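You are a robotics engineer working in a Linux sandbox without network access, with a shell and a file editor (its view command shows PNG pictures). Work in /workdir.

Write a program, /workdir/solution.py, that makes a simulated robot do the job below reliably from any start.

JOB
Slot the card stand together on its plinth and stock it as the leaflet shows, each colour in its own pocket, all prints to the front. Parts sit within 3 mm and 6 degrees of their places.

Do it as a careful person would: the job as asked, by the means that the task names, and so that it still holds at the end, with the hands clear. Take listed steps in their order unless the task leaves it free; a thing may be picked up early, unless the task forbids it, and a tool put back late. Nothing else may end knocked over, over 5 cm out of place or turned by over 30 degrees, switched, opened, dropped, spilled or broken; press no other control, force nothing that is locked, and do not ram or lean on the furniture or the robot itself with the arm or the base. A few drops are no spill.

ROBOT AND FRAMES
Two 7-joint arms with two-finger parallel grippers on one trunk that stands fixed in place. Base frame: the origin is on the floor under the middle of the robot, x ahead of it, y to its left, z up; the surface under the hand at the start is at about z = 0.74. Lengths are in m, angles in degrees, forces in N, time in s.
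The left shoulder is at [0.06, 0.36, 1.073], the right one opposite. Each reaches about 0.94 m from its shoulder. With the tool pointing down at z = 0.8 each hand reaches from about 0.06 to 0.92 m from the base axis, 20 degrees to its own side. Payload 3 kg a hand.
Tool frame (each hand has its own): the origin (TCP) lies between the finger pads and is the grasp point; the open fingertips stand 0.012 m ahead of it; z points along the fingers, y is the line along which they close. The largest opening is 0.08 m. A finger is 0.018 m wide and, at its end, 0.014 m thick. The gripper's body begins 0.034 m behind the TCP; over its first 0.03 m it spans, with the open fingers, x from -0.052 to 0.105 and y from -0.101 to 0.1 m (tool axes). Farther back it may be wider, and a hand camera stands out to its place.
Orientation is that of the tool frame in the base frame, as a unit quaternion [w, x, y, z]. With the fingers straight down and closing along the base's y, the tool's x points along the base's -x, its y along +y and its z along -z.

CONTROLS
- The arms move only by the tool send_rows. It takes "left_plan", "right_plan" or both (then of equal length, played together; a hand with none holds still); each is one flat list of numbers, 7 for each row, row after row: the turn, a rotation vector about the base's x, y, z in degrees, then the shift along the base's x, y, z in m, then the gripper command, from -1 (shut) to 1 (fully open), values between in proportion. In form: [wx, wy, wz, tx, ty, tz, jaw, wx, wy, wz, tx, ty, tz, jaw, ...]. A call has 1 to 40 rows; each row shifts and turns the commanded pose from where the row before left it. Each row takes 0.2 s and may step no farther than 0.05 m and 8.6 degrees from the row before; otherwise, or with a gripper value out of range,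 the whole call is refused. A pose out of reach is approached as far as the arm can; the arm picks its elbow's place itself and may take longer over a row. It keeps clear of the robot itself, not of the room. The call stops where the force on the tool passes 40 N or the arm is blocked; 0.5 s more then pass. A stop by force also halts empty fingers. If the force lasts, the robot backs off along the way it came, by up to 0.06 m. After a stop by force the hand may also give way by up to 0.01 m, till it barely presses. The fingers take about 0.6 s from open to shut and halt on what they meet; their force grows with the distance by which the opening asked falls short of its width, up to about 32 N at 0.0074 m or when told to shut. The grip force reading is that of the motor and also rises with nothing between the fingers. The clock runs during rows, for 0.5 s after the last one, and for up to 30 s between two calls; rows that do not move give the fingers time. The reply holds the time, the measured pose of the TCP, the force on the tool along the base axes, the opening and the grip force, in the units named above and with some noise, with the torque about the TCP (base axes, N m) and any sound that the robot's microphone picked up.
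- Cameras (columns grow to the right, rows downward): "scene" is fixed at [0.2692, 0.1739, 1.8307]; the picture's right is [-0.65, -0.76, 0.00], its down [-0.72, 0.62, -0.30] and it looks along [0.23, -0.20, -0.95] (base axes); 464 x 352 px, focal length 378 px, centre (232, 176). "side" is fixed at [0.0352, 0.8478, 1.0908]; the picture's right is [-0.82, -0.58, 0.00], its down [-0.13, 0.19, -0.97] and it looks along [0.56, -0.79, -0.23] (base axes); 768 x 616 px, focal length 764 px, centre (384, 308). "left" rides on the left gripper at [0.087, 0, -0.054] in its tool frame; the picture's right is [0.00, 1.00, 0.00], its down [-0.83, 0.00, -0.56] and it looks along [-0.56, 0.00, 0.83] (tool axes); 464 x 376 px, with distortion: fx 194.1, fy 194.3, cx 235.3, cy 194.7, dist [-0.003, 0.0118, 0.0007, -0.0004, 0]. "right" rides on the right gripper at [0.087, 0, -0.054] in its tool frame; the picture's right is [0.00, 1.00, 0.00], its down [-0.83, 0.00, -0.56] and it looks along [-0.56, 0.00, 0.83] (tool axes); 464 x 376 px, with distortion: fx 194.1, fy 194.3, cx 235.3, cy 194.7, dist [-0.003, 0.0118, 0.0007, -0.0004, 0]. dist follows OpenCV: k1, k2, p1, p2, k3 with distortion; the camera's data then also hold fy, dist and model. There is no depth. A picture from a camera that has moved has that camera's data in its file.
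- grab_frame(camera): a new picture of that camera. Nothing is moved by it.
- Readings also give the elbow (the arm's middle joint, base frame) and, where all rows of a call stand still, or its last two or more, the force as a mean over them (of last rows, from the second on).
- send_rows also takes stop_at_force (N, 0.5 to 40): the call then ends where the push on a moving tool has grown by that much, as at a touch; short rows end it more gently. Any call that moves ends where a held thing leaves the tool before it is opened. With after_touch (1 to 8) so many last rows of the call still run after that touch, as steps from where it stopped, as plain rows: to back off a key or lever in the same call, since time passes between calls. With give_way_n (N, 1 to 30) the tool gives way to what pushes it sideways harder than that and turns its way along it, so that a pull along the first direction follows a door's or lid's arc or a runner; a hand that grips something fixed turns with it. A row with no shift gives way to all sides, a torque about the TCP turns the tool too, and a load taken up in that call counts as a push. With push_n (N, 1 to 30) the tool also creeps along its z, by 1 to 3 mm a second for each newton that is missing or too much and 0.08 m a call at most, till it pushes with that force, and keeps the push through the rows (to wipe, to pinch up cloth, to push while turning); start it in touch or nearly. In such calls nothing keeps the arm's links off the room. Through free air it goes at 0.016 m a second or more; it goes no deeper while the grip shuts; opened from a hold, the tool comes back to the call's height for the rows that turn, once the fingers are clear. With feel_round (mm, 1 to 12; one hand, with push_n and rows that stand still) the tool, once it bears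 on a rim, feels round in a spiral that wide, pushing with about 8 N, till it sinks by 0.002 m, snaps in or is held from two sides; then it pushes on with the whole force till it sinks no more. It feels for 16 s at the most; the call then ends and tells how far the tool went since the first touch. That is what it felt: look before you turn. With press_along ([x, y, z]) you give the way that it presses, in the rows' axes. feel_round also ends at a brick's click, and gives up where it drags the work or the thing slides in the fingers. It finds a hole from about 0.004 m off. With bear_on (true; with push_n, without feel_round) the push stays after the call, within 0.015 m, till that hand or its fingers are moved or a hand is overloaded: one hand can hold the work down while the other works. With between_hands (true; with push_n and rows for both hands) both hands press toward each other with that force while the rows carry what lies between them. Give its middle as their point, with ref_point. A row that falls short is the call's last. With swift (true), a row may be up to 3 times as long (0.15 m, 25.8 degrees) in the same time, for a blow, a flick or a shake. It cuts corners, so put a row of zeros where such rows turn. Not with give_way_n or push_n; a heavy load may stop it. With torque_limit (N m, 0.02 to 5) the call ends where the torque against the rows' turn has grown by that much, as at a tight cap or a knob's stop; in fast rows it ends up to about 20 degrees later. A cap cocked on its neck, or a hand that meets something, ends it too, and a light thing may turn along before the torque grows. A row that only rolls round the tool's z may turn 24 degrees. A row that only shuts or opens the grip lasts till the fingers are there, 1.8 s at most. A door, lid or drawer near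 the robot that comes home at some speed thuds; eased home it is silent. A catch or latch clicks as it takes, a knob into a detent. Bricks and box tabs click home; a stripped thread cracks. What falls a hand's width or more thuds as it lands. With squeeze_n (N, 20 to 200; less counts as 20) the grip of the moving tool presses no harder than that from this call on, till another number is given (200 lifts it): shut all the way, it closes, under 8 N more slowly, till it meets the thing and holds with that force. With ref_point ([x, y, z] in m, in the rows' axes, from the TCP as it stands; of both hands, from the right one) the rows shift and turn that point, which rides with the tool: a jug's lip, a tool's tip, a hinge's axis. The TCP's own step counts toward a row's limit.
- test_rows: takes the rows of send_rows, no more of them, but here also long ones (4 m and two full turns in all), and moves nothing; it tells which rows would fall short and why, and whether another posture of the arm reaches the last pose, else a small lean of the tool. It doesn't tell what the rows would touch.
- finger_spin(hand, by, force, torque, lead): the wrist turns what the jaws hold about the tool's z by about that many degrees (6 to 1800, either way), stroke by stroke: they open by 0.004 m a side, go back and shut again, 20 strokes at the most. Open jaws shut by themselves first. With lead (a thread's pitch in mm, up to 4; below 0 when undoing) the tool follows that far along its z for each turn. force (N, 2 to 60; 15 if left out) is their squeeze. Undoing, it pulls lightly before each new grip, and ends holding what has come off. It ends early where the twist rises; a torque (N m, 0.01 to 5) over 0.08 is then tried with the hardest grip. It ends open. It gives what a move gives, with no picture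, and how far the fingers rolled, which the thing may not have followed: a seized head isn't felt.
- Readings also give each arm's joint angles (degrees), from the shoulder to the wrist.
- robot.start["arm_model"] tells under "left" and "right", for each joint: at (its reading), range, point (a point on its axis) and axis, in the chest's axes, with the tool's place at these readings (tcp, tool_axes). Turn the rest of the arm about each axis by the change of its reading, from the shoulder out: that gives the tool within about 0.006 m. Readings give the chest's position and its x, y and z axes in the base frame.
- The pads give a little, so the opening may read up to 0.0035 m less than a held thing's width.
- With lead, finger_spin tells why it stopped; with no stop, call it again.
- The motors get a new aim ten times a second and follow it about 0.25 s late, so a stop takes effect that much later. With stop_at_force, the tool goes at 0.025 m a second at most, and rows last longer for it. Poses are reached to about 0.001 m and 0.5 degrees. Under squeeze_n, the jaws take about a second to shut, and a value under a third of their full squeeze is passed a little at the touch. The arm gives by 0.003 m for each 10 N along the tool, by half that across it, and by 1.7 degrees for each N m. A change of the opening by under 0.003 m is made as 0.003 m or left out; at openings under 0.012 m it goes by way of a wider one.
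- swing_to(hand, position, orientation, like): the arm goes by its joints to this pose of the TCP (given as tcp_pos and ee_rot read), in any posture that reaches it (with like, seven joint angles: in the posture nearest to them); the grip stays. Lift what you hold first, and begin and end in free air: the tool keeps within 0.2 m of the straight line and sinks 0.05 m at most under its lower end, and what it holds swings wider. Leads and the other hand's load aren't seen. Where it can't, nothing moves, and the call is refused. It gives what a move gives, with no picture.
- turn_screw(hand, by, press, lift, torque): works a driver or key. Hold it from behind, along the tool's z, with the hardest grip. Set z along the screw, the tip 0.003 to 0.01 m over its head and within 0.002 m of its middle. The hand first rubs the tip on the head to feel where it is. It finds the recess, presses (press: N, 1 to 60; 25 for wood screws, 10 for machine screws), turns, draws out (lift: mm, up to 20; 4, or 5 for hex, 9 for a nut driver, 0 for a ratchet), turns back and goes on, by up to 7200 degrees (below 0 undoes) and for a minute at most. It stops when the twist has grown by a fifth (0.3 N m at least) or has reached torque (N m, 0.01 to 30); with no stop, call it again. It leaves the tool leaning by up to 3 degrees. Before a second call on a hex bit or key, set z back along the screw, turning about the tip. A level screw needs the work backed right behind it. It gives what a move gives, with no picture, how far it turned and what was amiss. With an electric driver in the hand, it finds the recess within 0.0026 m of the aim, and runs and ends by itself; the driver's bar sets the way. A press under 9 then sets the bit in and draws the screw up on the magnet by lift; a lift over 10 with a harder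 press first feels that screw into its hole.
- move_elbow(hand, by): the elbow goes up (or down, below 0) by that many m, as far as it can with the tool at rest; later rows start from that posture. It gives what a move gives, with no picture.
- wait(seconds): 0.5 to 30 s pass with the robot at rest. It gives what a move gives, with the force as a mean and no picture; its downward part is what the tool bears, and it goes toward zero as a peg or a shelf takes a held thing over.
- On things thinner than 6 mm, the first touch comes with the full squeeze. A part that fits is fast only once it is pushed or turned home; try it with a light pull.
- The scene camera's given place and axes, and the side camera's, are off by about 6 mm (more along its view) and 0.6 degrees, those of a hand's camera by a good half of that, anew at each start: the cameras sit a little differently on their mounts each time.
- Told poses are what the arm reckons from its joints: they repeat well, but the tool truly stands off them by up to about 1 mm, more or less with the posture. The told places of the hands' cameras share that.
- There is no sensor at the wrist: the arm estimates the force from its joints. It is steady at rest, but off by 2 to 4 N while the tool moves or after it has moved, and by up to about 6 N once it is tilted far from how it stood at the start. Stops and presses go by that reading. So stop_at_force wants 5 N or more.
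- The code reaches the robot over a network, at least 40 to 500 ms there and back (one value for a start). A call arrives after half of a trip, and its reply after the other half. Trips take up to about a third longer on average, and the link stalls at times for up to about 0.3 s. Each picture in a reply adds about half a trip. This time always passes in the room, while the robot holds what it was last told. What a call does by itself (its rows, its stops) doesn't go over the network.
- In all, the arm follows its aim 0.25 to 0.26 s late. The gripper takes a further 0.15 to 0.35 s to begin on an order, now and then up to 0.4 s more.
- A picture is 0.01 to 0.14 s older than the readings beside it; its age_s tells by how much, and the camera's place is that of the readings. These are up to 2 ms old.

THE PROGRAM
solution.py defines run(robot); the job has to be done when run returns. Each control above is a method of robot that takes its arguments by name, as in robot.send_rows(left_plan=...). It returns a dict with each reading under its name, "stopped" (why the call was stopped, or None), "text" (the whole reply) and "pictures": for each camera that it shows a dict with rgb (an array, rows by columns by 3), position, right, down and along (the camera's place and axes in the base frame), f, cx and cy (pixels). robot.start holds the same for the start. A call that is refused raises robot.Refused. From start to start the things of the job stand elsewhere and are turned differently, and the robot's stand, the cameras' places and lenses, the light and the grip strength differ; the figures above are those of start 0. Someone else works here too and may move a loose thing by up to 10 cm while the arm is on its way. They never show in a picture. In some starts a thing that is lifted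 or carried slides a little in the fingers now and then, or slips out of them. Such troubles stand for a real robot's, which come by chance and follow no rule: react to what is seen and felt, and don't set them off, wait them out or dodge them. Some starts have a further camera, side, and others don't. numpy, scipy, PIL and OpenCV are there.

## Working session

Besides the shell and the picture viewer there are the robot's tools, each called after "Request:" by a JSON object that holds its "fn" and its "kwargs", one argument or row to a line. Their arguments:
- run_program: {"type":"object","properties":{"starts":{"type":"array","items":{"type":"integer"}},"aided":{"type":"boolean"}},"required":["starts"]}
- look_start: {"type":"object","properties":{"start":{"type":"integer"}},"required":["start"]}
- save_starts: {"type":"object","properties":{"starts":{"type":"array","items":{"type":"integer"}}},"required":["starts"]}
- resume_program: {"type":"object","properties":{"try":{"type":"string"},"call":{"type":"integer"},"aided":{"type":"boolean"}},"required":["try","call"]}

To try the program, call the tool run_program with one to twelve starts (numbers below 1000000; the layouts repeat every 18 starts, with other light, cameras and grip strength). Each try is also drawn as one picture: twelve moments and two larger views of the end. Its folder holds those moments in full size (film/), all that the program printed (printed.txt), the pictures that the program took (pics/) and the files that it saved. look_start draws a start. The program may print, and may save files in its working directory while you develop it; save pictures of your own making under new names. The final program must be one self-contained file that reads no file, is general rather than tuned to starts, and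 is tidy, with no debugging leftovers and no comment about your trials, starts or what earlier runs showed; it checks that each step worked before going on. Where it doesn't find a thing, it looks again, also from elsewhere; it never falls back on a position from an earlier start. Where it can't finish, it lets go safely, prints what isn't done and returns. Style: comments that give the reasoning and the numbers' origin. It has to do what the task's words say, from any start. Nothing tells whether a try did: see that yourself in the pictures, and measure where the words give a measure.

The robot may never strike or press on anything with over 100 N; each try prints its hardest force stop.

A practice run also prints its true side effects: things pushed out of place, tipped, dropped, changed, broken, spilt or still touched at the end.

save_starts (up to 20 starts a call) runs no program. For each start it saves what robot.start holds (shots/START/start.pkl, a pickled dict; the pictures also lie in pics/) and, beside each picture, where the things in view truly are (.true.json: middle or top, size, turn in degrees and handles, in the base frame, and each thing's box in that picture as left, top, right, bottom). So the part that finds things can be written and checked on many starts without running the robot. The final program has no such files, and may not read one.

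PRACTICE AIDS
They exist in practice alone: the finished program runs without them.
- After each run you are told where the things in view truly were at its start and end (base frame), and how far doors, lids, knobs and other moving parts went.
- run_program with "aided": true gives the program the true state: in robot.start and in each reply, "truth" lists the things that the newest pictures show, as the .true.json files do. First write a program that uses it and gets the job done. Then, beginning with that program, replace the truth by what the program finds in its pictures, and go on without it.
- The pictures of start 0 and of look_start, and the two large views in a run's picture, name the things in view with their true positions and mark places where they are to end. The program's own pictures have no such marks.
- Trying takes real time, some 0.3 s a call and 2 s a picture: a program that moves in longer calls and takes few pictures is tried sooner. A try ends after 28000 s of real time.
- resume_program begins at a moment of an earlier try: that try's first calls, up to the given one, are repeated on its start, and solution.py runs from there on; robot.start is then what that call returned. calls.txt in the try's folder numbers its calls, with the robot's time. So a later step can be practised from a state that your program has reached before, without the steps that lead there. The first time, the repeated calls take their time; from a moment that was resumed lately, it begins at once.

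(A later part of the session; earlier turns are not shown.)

```bash
cd /workdir && cat src/e_find.py
```

```text
# ---------------------------------------------------------------- finding things by their colours

def merits(*wanted, worth=1.0, **special):
    """What a pixel of each kind says for a surface of the wanted kinds. The ground speaks against
    it; the colour of some other thing says nothing, since that thing may stand in front."""
    table = dict.fromkeys(NAMES, 0.0)
    table.update(white=-1, pale=-0.7, brown=-1, mat=-1, other=-0.5, dark=-0.3)
    if "brown" in wanted or "white" in wanted:
        table.update(wood=-0.3)
    if "wood" in wanted or "white" in wanted:
        table.update(pale=worth / 2)  # overexposed wood, or white in warm light
    table.update(dict.fromkeys(wanted, worth), **special)
    return tuple(table.values())


def only(kind, worth=1.0):
    return tuple(worth * (name == kind) for name in NAMES)


class Pattern:
    """Surface points with their area normals, and the merits that hold at each."""

    def __init__(self, *patches):
        self.points = np.concatenate([p for p, _, _ in patches]).astype(np.float32)
        self.normals = np.concatenate([n for _, n, _ in patches]).astype(np.float32)
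        self.tables = tuple(dict.fromkeys(table for _, _, table in patches))
        self.layer = np.concatenate([np.full(len(p), self.tables.index(table)) for p, _, table in patches])


def pattern_of(thing, pitch):
    points, normals = thing.shape.skin(pitch)
    if thing.colour == "white":  # the table is white too, so it counts in full only on darker ground
        return Pattern((points, normals, merits("white", worth=0.2, print=1)))
    if thing.shape is SIGN:  # shadows are dark too, but do not end where it does
        margin = Shape([[-46, 46, -1, 1, -11, 55]], [[-39, 39, -1, 1, -4, 48]]).skin(pitch)
        return Pattern((points, normals, merits("dark", white=-0.5)), (*margin, only("dark", -0.7)))
    if thing.shape is not PACK:
        return Pattern((points, normals, merits(thing.colour)))
    # The label is 64 x 86 mm, white with flowers in the pack's colour. White counts for it only
    # where the colour frames it ("print"), or the table would be taken for a label.
    front = normals[:, 1] < 0
    label = front & (abs(points[:, 0]) < 32 * MM) & (abs(points[:, 2]) < 43 * MM)
    tables = (merits(thing.colour, print=-0.2), merits(thing.colour, print=0.6, white=-0.5, pale=-0.4),
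              merits(thing.colour, worth=0.5, print=1, white=-0.1, pale=-0.1, brown=-0.6))
    return Pattern(*[(points[part], normals[part], table)
                     for part, table in zip((~front, front & ~label, label), tables)])


def flat_patch(boxes, pitch, table, cut=()):
    """The face y = 0 of boxes on the leaflet, given as [x0, x1, z0, z1] in mm."""
    points, normals = Shape(*[[[a, b, 0, 1, c, d] for a, b, c, d in rows] for rows in (boxes, cut)]).skin(pitch)
    front = normals[:, 1] < 0
    return points[front], normals[front], table


def leaflet_pattern():
    """The bottom row of the leaflet: the finished stand on the left, the map on the right."""
    plan, cells, stand = [63, 141, 11, 80], [70, 133, 29, 69], [-122, -82, 22, 68]
    return Pattern(flat_patch([plan], 7, merits("wood", worth=2), [cells]),
                   flat_patch([cells], 7, merits(*PACK_COLOURS, worth=3)),
                   flat_patch([stand], 10, merits(*PACK_COLOURS, "wood", "teal", "dark", "mat", "brown")),
                   flat_patch([[-200, 200, 5, 90]], 16, merits("white", worth=0.3), [plan, [-140, -65, 5, 90]]))


def rack_pattern(parts):
    """The base's bare rim, and the top 20 mm of each part, which its neighbours do not hide."""
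    points, normals = RACK.skin(16)
    rim = (normals[:, 2] > 0) & ((abs(points[:, 0]) > 0.1) | (points[:, 1] < -0.1))
    patches = [(points[rim], normals[rim], merits("brown"))]
    for part in parts:
        points, normals = part.shape.skin(20)
        top = points[:, 2] > part.shape.high[2] - (60 if part.shape is CHEEK else 20) * MM
        patches.append((put(part.local, points[top]), normals[top] @ part.local[:3, :3].T, merits(part.colour)))
    return Pattern(*patches)


class Evidence:
    """Views in which the robot and the things already known no longer count."""

    def __init__(self, views, known=(), colour=None):
        self.views, self.kinds, self.maps = views, [], {}
        for view in views:
            kinds, robot = view.kinds.copy(), view.cover(view.robot)
            dark = self._dark_patches(view) if colour == "dark" else np.zeros_like(robot)
            kinds[view.shows("dark") & (colour == "dark")] = NAMES.index("other")
            kinds[dark] = NAMES.index("dark")
            # The sign may lie on the plinth or lean on the front board; on all else, dark is shadow.
            order = {PLINTH: 0, BOARDS[0]: 2, SIGN: 3}
            for thing in sorted(known, key=lambda thing: order.get(thing.shape, 1)):
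                covered = view.cover(Solids([(thing.shape.hull, thing.T)]))
                own = view.shows(thing.colour, "white", "pale", "other", "dark") | (thing.shape is LEAFLET)
                kinds[covered & own] = HIDDEN
                if thing.shape in (PLINTH, BOARDS[0]):
                    kinds[covered & dark] = NAMES.index("dark")
            if colour in PACK_COLOURS:
                framed = self._framed((kinds == NAMES.index(colour)) & ~robot)
                kinds[framed & ~view.shows(*PACK_COLOURS, "mat")] = NAMES.index("print")
            elif colour == "white":
                framed = self._framed(view.shows("mat")) | self._framed(view.shows("brown"))
                kinds[framed & view.shows("white", "pale") & (kinds != HIDDEN)] = NAMES.index("print")
            kinds[robot] = HIDDEN
            self.kinds.append(kinds)

    @staticmethod
    def _dark_patches(view):
        """Dark areas that could be the sign: no thin shadows, and nothing far wider than it ever looks."""
        def tidied(mask, operation, size):
            return cv2.morphologyEx(np.uint8(mask), operation, np.ones((size, size))) > 0

        dark = view.shows("dark", "white") & (view.rgb.max(2) < GLEAM)
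        dark = tidied(tidied(dark, cv2.MORPH_OPEN, 3), cv2.MORPH_CLOSE, 7)  # that fills the lettering in
        count, patches = cv2.connectedComponents(np.uint8(dark))
        return dark & (np.bincount(patches.ravel(), minlength=count) < 6000)[patches]

    @staticmethod
    def _framed(mask):
        """The convex hulls of the mask's patches, with gaps of up to 6 pixels bridged."""
        framed = np.zeros(mask.shape, np.uint8)
        count, patches = cv2.connectedComponents(cv2.dilate(np.uint8(mask), np.ones((7, 7))))
        for i in np.nonzero(np.bincount(patches[mask], minlength=count) > 40)[0]:
            cv2.fillConvexPoly(framed, cv2.convexHull(cv2.findNonZero(np.uint8(mask & (patches == i)))), 1)
        return framed > 0

    def match(self, pattern, poses, blur):
        """For each pose, the area (m2) that bears the pattern out, less the area against it."""
        key = pattern.tables, blur
        if key not in self.maps:
            self.maps.clear()  # they are large, so only the latest are kept
            self.maps[key] = [np.stack([cv2.GaussianBlur(np.float32(table)[kinds], (0, 0), blur)
                                        for table in pattern.tables]) for kinds in self.kinds]
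        gain = np.zeros(len(poses))
        for view, layers in zip(self.views, self.maps[key]):
            C = (view.base.T @ poses).astype(np.float32)
            points = C[:, :3, :3] @ pattern.points.T + C[:, :3, 3:]
            facing = -((C[:, :3, :3] @ pattern.normals.T) * points).sum(1) / np.sqrt((points ** 2).sum(1))
            depth = np.maximum(points[:, 2], 0.01)
            u, v = [(points[:, a] / depth * view.focal[a] + view.centre[a] + 0.5).astype(np.int32) for a in (0, 1)]
            inside = (u >= 0) & (u < view.size[0]) & (v >= 0) & (v < view.size[1]) & (facing > 0)
            gain += (layers[pattern.layer, v * inside, u * inside] * facing * inside).sum(1)
        return gain

    def share(self, pattern, T):
        """Of the area that says something, the net share for the pattern; and that area per view."""
        either = copy.copy(pattern)
        either.tables = tuple(tuple(map(abs, table)) for table in pattern.tables)
        area = self.match(either, T[None], 0.7)[0]
        return self.match(pattern, T[None], 0.7)[0] / max(area, 1e-9), area / len(self.views)

    def likely_places(self, colours, region, height, count):
        """Places in the region ((x0, x1), (y0, y1)) where most views show one of the colours."""
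        lattice = np.insert(grid(region, 0.015), 2, height, axis=2)
        places = lattice.reshape(-1, 3)
        heat, sights = np.zeros(len(places)), np.full(len(places), 1.5)  # one view alone proves little
        for view, kinds in zip(self.views, self.kinds):
            masks = np.stack([np.isin(kinds, [NAMES.index(c) for c in colours]), kinds != HIDDEN], 2)
            found = cv2.remap(cv2.GaussianBlur(np.float32(masks), (0, 0), 7),
                              np.float32(view.project(lattice)), None, cv2.INTER_NEAREST)
            heat += np.sqrt(found[..., 0].ravel())
            sights += found[..., 1].ravel()
        return places[np.argsort(-heat / sights)[:count]]

    def climb(self, pattern, poses, wander, blurs, keep, loose=None, ceiling=0):
        """The best few of the poses, each moved by trial and error to where it matches best.
        `wander` is the spread of the first trials, about the base axes. A `loose` shape rests
        with its lowest corner between the table and the ceiling (m) over it."""
        random = np.random.default_rng(0)
        for blur in blurs:
            gain = np.concatenate([self.match(pattern, poses[i:i + 1000], blur) for i in range(0, len(poses), 1000)])
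            poses = poses[np.argsort(-gain)[:keep]]
            for shrink in (1, 0.8, 0.6, 0.5):
                moves = from_twist(random.normal(size=(len(poses), 16, 6)) * wander * shrink * blur / blurs[0]
                                   * (random.random((len(poses), 16, 6)) < 0.6) * (np.arange(16) > 0)[:, None])
                trials = np.repeat(poses[:, None], 16, 1)
                trials[..., :3, :3] = moves[..., :3, :3] @ trials[..., :3, :3]
                trials[..., :3, 3] += moves[..., :3, 3]
                if loose:
                    foot = (trials[..., 2, :3] @ loose.corners.T).min(-1) + trials[..., 2, 3] - TABLE
                    trials[..., 2, 3] += np.clip(foot, 0, ceiling) - foot
                gain = self.match(pattern, trials.reshape(-1, 4, 4), blur).reshape(-1, 16)
                poses = trials[np.arange(len(poses)), gain.argmax(1)]
            keep = max(keep // 2, 2)
        return poses[np.argsort(-gain.max(1))]


def grid(region, pitch):
    return np.stack(np.meshgrid(*[np.arange(a, b, pitch) for a, b in region]), -1)


def every_way(places, rests, yaws):
    """Poses for all places, ways to rest (poses over a place on the ground) and yaws."""
    turned = np.array([turn("z", yaw) @ rest for rest in rests for yaw in yaws])
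    poses = np.tile(turned, (len(places), 1, 1, 1))
    poses[..., :2, 3] += places[:, None, :2]
    poses[..., 2, 3] += TABLE
    return poses.reshape(-1, 4, 4)


def resting(shape, *turns):
    """The shape, turned in these ways, on the ground with its middle over the origin."""
    out = []
    for T in turns:
        corners = put(T, shape.corners)
        out.append(pose(-np.r_[put(T, shape.middle)[:2], corners[:, 2].min()]) @ T)
    return out


class Scene:
    """All things of the job, with their poses as far as they are known."""

    REGION = ((0.2, 0.92), (-0.66, 0.62))  # the table within the arms' reach

    def __init__(self):
        self.plinth = Thing("plinth", PLINTH, "wood")
        self.leaflet = Thing("leaflet", LEAFLET, "white")
        self.rack, self.tray = Thing("rack", RACK, "brown"), Thing("tray", TRAY, "brown")
        self.cheeks = [Thing(f"cheek {i + 1}", CHEEK, "wood") for i in range(2)]
        self.boards = [Thing(f"board {i + 1}", shape, colour)
                       for i, (shape, colour) in enumerate(zip(BOARDS, ("teal", "white", "white", "teal")))]
        self.sign = Thing("price sign", SIGN, "dark")
        self.shelves = [Thing(f"shelf {i + 1}", SHELF, "wood") for i in range(3)]
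        self.packs = [Thing(f"{colour} pack", PACK, colour) for colour in PACK_COLOURS]
        self.racked = [self.sign, *self.boards, *self.cheeks]  # as the rack holds them
        self.things = [self.plinth, self.leaflet, self.rack, self.tray, *self.racked, *self.shelves, *self.packs]
        self.table = None  # its outline

    def known(self, *but):
        return [thing for thing in self.things if thing.local is not None and thing not in but]

    def family(self, thing):
        """The thing and all that rides on it."""
        return [part for part in self.known() if thing in part.chain]

    def find_plinth(self, views):
        evidence, plinth = Evidence(views, self.known(self.plinth)), self.plinth
        places = evidence.likely_places(["wood", "pale"], self.REGION, TABLE + 0.016, 150)
        starts = every_way(places, resting(PLINTH, np.eye(4)), range(-180, 0, 30))
        best = evidence.climb(pattern_of(plinth, 16), starts, spread((12, 12, 0), (0, 0, 8)), (5, 2.5, 1.2), 8)[0]
        if evidence.share(pattern_of(plinth, 16), best)[0] < 0.5:
            return False
        # Its outline is nearly square; only the slots tell which side is the front.
        trials = []
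        for yaw in (0, 90, 180, 270):
            plinth.local = best @ turn("z", yaw)
            sight = fit(views, [plinth], {plinth: spread((8, 8, 0), (0, 0, 5))}, self.known(), (6, 4, 3, 2))
            trials.append((sight[plinth][0], yaw, plinth.local))
        plinth.local = max(trials)[2]
        return True

    def find_base(self, base, views):
        """Looks for the plinth or the rack, with what is on it, within 0.12 m of where it was."""
        before, family, patches = base.T, self.family(base), []
        for part in family:
            T, (points, normals) = inv(before) @ part.T, part.shape.skin(18)
            # The parts hide one another, so the colour of any of them will do.
            patches.append((put(T, points), normals @ T[:3, :3].T, merits(part.colour, white=0, pale=0)))
        starts = every_way(grid(before[:2, 3:] + [-0.12, 0.13], 0.02).reshape(-1, 2), resting(base.shape, np.eye(4)),
                           heading(before) + np.arange(-36, 37, 12))
        rough = Evidence(views, self.known(*family)).climb(
            Pattern(*patches), starts, spread((8, 8, 0), (0, 0, 5)), (5, 2.5, 1.2), 8)[0]
        trials = [(0.55, before)]
        # A fit may take one rim of a 5 mm edge for the other, so it is begun from either side too.
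        for base.local in (before, rough, rough @ shift(y=4), rough @ shift(y=-4)):
            sight = fit(views, family, {base: spread((8, 8, 0), (0, 0, 4))}, self.known(), (6, 4, 3, 2, 1.5))
            trials.append((share_of(sight.values()), base.local))
        base.local = max(trials, key=lambda trial: trial[0])[1]
        return base.local is not before

    def find_leaflet(self, views):
        evidence, pattern = Evidence(views, self.known(self.leaflet)), leaflet_pattern()
        # It stands on a ledge 4 mm high; the starts have the map's middle over their place.
        lean = turn("x", -30)
        rest = pose(-put(lean, np.array([102, 0, 45]) * MM) * [1, 1, 0] + [0, 0, 4 * MM]) @ lean
        places = evidence.likely_places(PACK_COLOURS + ("wood",), ((0.55, 1.05), (-0.6, 0.5)), TABLE + 0.043, 400)
        starts = every_way(places, [rest], (-110, -90, -70))
        for _ in range(4):
            best = evidence.climb(pattern, starts, spread((6, 6, 0), (0, 0, 2.5)), (3, 2, 1, 0.7), 12)[0]
            colours = self._map_colours(evidence, best).sum(0)
            # A pack that stands there looks much like the map, but has one colour only.
            if evidence.share(pattern, best)[0] > 0.5 and (colours > 0.03 * colours.sum()).sum() >= 4:
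                self.leaflet.local = best
                return True
            starts = starts[np.linalg.norm(starts[:, :2, 3] - best[:2, 3], axis=1) > 0.05]
        return False

    @staticmethod
    def _map_colours(evidence, leaflet):
        """How much of each pack colour (columns) shows in each of the map's cells (rows)."""
        areas = np.zeros((6, 6))
        for (i, (x, z)), (j, colour) in itertools.product(enumerate(MAP_CELLS), enumerate(PACK_COLOURS)):
            cell = Pattern(flat_patch([[x - 11, x + 11, z - 3, z + 3]], 3, only(colour)))
            areas[i, j] = evidence.match(cell, leaflet[None], 0.7)[0]
        return areas

    def read_map(self, views):
        """The packs in the order of the map's cells, or None if the views leave a doubt."""
        areas = self._map_colours(Evidence(views, self.known(self.leaflet)), self.leaflet.T)
        order = areas.argmax(1)
        clear = len(set(order)) == 6 and (areas.max(1) > 0.6 * areas.sum(1)).all()
        return [self.packs[j] for j in order] if clear else None

    def find_rack(self, views):
        evidence, rack = Evidence(views, self.known(self.rack, *self.racked)), self.rack
        for i, part in enumerate(self.racked):  # 45 mm apart, the cheeks' tall ends to the right
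            part.parent, part.local = rack, shift(0, 45 * (i - 3), 8) @ turn("z", -90 * (part.shape is CHEEK))
        pattern = rack_pattern(self.racked)
        # Floor and carpet share its colours, so every place is tried.
        starts = every_way(grid(self.REGION, 0.025).reshape(-1, 2), resting(RACK, np.eye(4)), range(-150, -29, 15))
        rack.local = evidence.climb(pattern, starts, spread((10, 10, 0), (0, 0, 5)), (5, 3, 1.5, 0.7), 16)[0]
        shown = [rack, *self.racked]
        sight = fit(views, shown, {rack: spread((5, 5, 1), (0, 0, 2))}, self.known(), (4, 3, 2, 1.5))
        found = np.median([share for share, _ in sight.values()]) > 0.5
        if not found:
            for thing in shown:
                thing.local, thing.parent = None, None
        return found

    def find_tray(self, views):
        evidence, pattern = Evidence(views, self.known(self.tray)), pattern_of(self.tray, 22)
        # The floor is brown too, so the search keeps to where the shelves and packs lie.
        middle = np.median([thing.T[:2, 3] for thing in self.shelves + self.packs if thing.local is not None], 0)
        places = evidence.likely_places(["brown"], middle[:, None] + [-0.15, 0.15], TABLE + 0.008, 150)
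        starts = every_way(places, resting(TRAY, np.eye(4)), range(-180, 0, 30))
        self.tray.local = evidence.climb(pattern, starts, spread((15, 15, 0), (0, 0, 6)), (6, 3, 1.5), 8)[0]
        fit(views, [self.tray], {self.tray: spread((10, 10, 0), (0, 0, 3))}, self.known(), (8, 5, 3, 2))

    def find_table(self, views):
        """The outline round all wide areas that most views show white, or green for the mat."""
        lattice = np.insert(grid(self.REGION, 0.015), 2, TABLE, axis=2)
        bare, counts = [NAMES.index(name) for name in ("white", "pale", "mat")], 0
        for view, kinds in zip(views, Evidence(views, self.known()).kinds):
            masks = np.float32(np.stack([np.isin(kinds, bare), kinds != HIDDEN], 2))
            counts += cv2.remap(masks, np.float32(view.project(lattice)), None, cv2.INTER_NEAREST)
        # It takes three views at the least, and patches of 0.075 m each way.
        top = cv2.morphologyEx(np.uint8(counts[..., 0] >= 0.75 * (counts[..., 1] + 1)), cv2.MORPH_OPEN,
                               np.ones((5, 5)), borderValue=0)
        bases = [put(base.T, base.shape.corners) for base in (self.tray, self.rack, self.plinth)]
        self.table = cv2.convexHull(np.float32(np.concatenate([lattice[top > 0], *bases])[:, :2]))

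    def on_table(self, points):
        """How far inside the table's outline the points lie."""
        return np.array([cv2.pointPolygonTest(self.table, (x, y), True) for x, y, _ in points.tolist()])

    def on_tray(self, points):
        """How far inside the tray's edge the points lie."""
        return np.min(TRAY.high[:2] - abs(put(inv(self.tray.T), points)[..., :2]), -1)

    def find_loose(self, thing, views, region=REGION, heights=(0.02, 0.06)):
        """Looks for a part that stands, leans or lies in the region, with its middle near one of
        these heights over the table; says whether it is there."""
        others, shape = self.known(thing, self.tray, self.rack), thing.shape
        across = "y" if shape is CHEEK else "x"
        leans = (0, 90, -90, 30, -30, 60, -60) if thing in self.racked else (0, 90, -90)
        rests = resting(shape, *[turn(across, lean) for lean in leans], *[turn("y", 90)] * (shape is PACK))
        coarse, fine, middle = pattern_of(thing, 16), pattern_of(thing, 7), pose(shape.middle)
        ceiling, before = max(heights) - 0.044, (thing.local, thing.parent)
        for _ in range(3):
            evidence, starts = Evidence(views, others, thing.colour), []
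            for height in heights:
                places = evidence.likely_places([thing.colour, "print"][thing.colour == "white":], region,
                                                TABLE + height, 35 + 215 * (shape is SIGN))  # much is dark
                poses = every_way(places, rests, range(0, 360, 20))
                poses[:, 2, 3] += np.clip(TABLE + height - (poses @ middle)[:, 2, 3], 4 * MM, ceiling - 8 * MM)
                starts.append(poses)
            rough = evidence.climb(coarse, np.concatenate(starts), spread((7, 7, 3), (5, 5, 9)), (4, 3), 24,
                                   shape, ceiling)[:6]
            both_ways = np.concatenate([rough, rough @ middle @ turn("z", 180) @ inv(middle)])
            thing.parent = None
            thing.local = evidence.climb(fine, both_ways, spread(2.5, 3), (2, 1.3, 0.7), 6, shape, ceiling)[0]
            edges, count = fit(views, [thing], {thing: spread(4, 5)}, self.known(), (3, 2, 1.5, 1.5))[thing]
            # In its true pose a part bears out well over half of its area and of its edges.
            if evidence.share(fine, thing.T)[0] > 0.4 and edges > 0.5 and count > 25:
                return True
            others.append(copy.copy(thing))  # something else of that colour: look past it
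        thing.local, thing.parent = before
        return False

    def colour_fits(self, thing, views):
        """Edges alone can be found in wood grain too; this asks whether the colour is there."""
        if thing.shape is SIGN:
            return self._darkness(thing, views) > (0.6 if thing.parent else 0.3)  # lying, it mirrors the lamps
        evidence = Evidence(views, self.known(thing, self.tray, self.rack), thing.colour)
        return evidence.share(pattern_of(thing, 7), thing.T)[0] > -0.3

    def read_print(self, pack, views):
        """Turns a pack's frame so that its print is on the right face and the right way up,
        as far as the views show that."""
        if self._label(pack, views, 12.2) > self._label(pack, views, -12.2):
            pack.local, pack.read = pack.local @ turn("z", 180), False
        top, bottom = [self._writing(pack, views, end) for end in (1, -1)]
        if not pack.read and abs(top - bottom) > 0.028 and max(top, bottom) >= 0.05:
            pack.local, pack.read = pack.local @ turn("y", 180 * (bottom > top)), True

    def orient(self, part, views):
        """Turns the frame of the sign or a board, whose outline is the same any way round, so that
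        its price or its notches are where they show. Of equally good ways it takes the one nearest
        to how the part stood before."""
        if part.shape is SIGN:
            faces = [[[x, -2.7, z + up] for up in (0, 11) for z in (26, 29) for x in range(-26, 27, 2)]]
        else:
            faces = [[[side * x, y, z] for x in (CHEEK_X, CHEEK_X - 10) for side in (1, -1) for z in (2, 4, 6, 8)]
                     for y in (-2.7, 2.7)]
        before, middle, trials = part.local, pose(part.shape.middle), []
        earlier = part.T if part.last is None else part.last
        for flip in [np.eye(4)] + [turn(axis, 180) for axis in "xyz"]:
            part.local = before @ middle @ flip @ inv(middle)
            alike = (part.T * earlier)[:3, :3].sum(0) @ [0.005, 0, 0.01]
            trials.append((self._contrast(part, faces, views) + alike, part.local))
        part.local = max(trials, key=lambda trial: trial[0])[1]

    def _contrast(self, part, faces, views):
        """How much the first half of a face's marks differs from the second. The price makes that
        0.3 or more, and a plain face under 0.1; unseen counts as 0.15."""
        found = []
        for marks, view in itertools.product(faces, views):
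            colours, seen, sharpness = self._colours(part, marks, view)
            both = seen.reshape(2, -1).all(0)
            if sharpness > 0.3 and both.mean() > 0.4:
                first, second = colours.reshape(2, -1, 3)[:, both].mean(1)
                found.append(abs(first - second).sum() / (first + second).sum())
        return max(found, default=0.15)

    def _colours(self, thing, marks, view):
        """The colours at marks (mm) on a part's front or back, which of them are in sight, and how
        many pixels a mm makes there, as the mean of both ways across the face."""
        marks = np.array(marks) * MM
        sight = put(inv(thing.T), view.eye) - marks.mean(0)
        facing = max(sight[1] * np.sign(marks[0, 1]), 0) / np.linalg.norm(sight)
        marks = put(thing.T, marks)
        at, hidden = view.project(marks), solids_of(self.known(thing)).hide(marks, view.eye)
        seen = (at > 2).all(1) & (at < np.array(view.size) - 3).all(1) & ~hidden & ~view.robot.hide(marks, view.eye)
        colours = cv2.remap(view.rgb, np.float32(at[None]), None, cv2.INTER_LINEAR)[0] / view.cast + 1
        return colours, seen, view.focal[0] * MM / np.linalg.norm(sight) * np.sqrt(facing)

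    def _darkness(self, sign, views):
        """The share of the sign's faces in sight that is dark."""
        dark = []
        for y, view in itertools.product((-2.7, 2.7), views):
            marks = [[x, y, z] for x in range(-30, 31, 6) for z in range(4, 41, 4)]
            colours, seen, sharpness = self._colours(sign, marks, view)
            dark += list(colours[seen & (sharpness > 0.25)].max(1) < GLEAM)
        return sum(dark) / max(len(dark), 1)

    def _label(self, pack, views, y):
        """How much the views speak for a label on this face. In any light, the least of red, green
        and blue is over 0.8 of the greatest on a label, and under 0.7 on plain card."""
        marks, votes = [[x, y, z] for x in range(-26, 27, 13) for z in range(-36, 37, 12)], 0
        for colours, seen, sharpness in (self._colours(pack, marks, view) for view in views):
            if seen.sum() >= 8 and sharpness > 0.35:
                paleness = np.percentile(colours[seen].min(1) / colours[seen].max(1), 60)
                votes += np.clip(paleness - 0.75, -0.1, 0.1) * sharpness ** 2
        return votes

    def _writing(self, pack, views, end):
        """How much darker the label is 34 mm from its middle than just above and below. The greeting
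        makes that 0.08 to 0.3 at the top; beside the stems it is 0.02 at most. Unseen counts as 0.05."""
        marks = [[x, -12.2, end * z] for z in (25.5, 32.5, 35, 40.5) for x in np.r_[-18:-8:1.5, 9:19:1.5]]
        best = 0.55, 0.05
        for colours, seen, sharpness in (self._colours(pack, marks, view) for view in views):
            if seen.all() and sharpness > best[0]:
                rows = colours.reshape(4, -1).mean(1)
                best = sharpness, 1 - rows[1:3].sum() / rows[::3].sum()
        return best[1]
```

```bash
cd /workdir && wc -l src/*.py && ls runs 2>/dev/null | tail -5; ls | head -100
```

```text
    82 src/a_head.py
   125 src/b_parts.py
   138 src/c_body.py
   234 src/d_sight.py
   462 src/e_find.py
   102 src/f_arm.py
   244 src/g_cell.py
    75 src/h_plan.py
   267 src/i_watch.py
   782 src/j_job.py
  2511 total
053_start91
053_start92
053_start93
053_start94
053_start95
__pycache__
b0_flat.txt
b1_flat.txt
bench.py
build.py
cal0.pkl
cal1.pkl
chk.py
core0.py
data
det.sh
dev.py
devlib.py
drop.json
e1.py
e10.py
e11.py
e12.py
e13.py
e14.py
e15.py
e16.py
e17.py
e18.py
e19.py
e2.py
e20.py
e21.py
e22.py
e23.py
e24.py
e3.py
e4.py
e5.py
e6.py
e7.py
e8.py
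e9.py
ed.py
ev.sh
exp.py
faces.pkl
ins.sh
lg.sh
lib.py
libdev.py
log0.pkl
log1.pkl
m1.py
m2.py
meas.py
off.py
offd.py
par.sh
pics
resume.json
rs.py
runs
sh.sh
shots
sizes.py
sl.sh
slips.py
smoke.py
solution.py
src
src_bak1
src_bak2
src_bak3
src_bak4
src_bak5
src_bak6
src_bak7
src_bak8
src_bak9
start0
t.py
t10.py
t11.py
t12.py
t13.py
t14.py
t15.py
t16.py
t17.py
t18.py
t19.py
t2.py
t20.py
t21.py
t22.py
t23.py
t24.py
t25.py
t26.py
t27.py
t28.py
t3.py
t30.py
```

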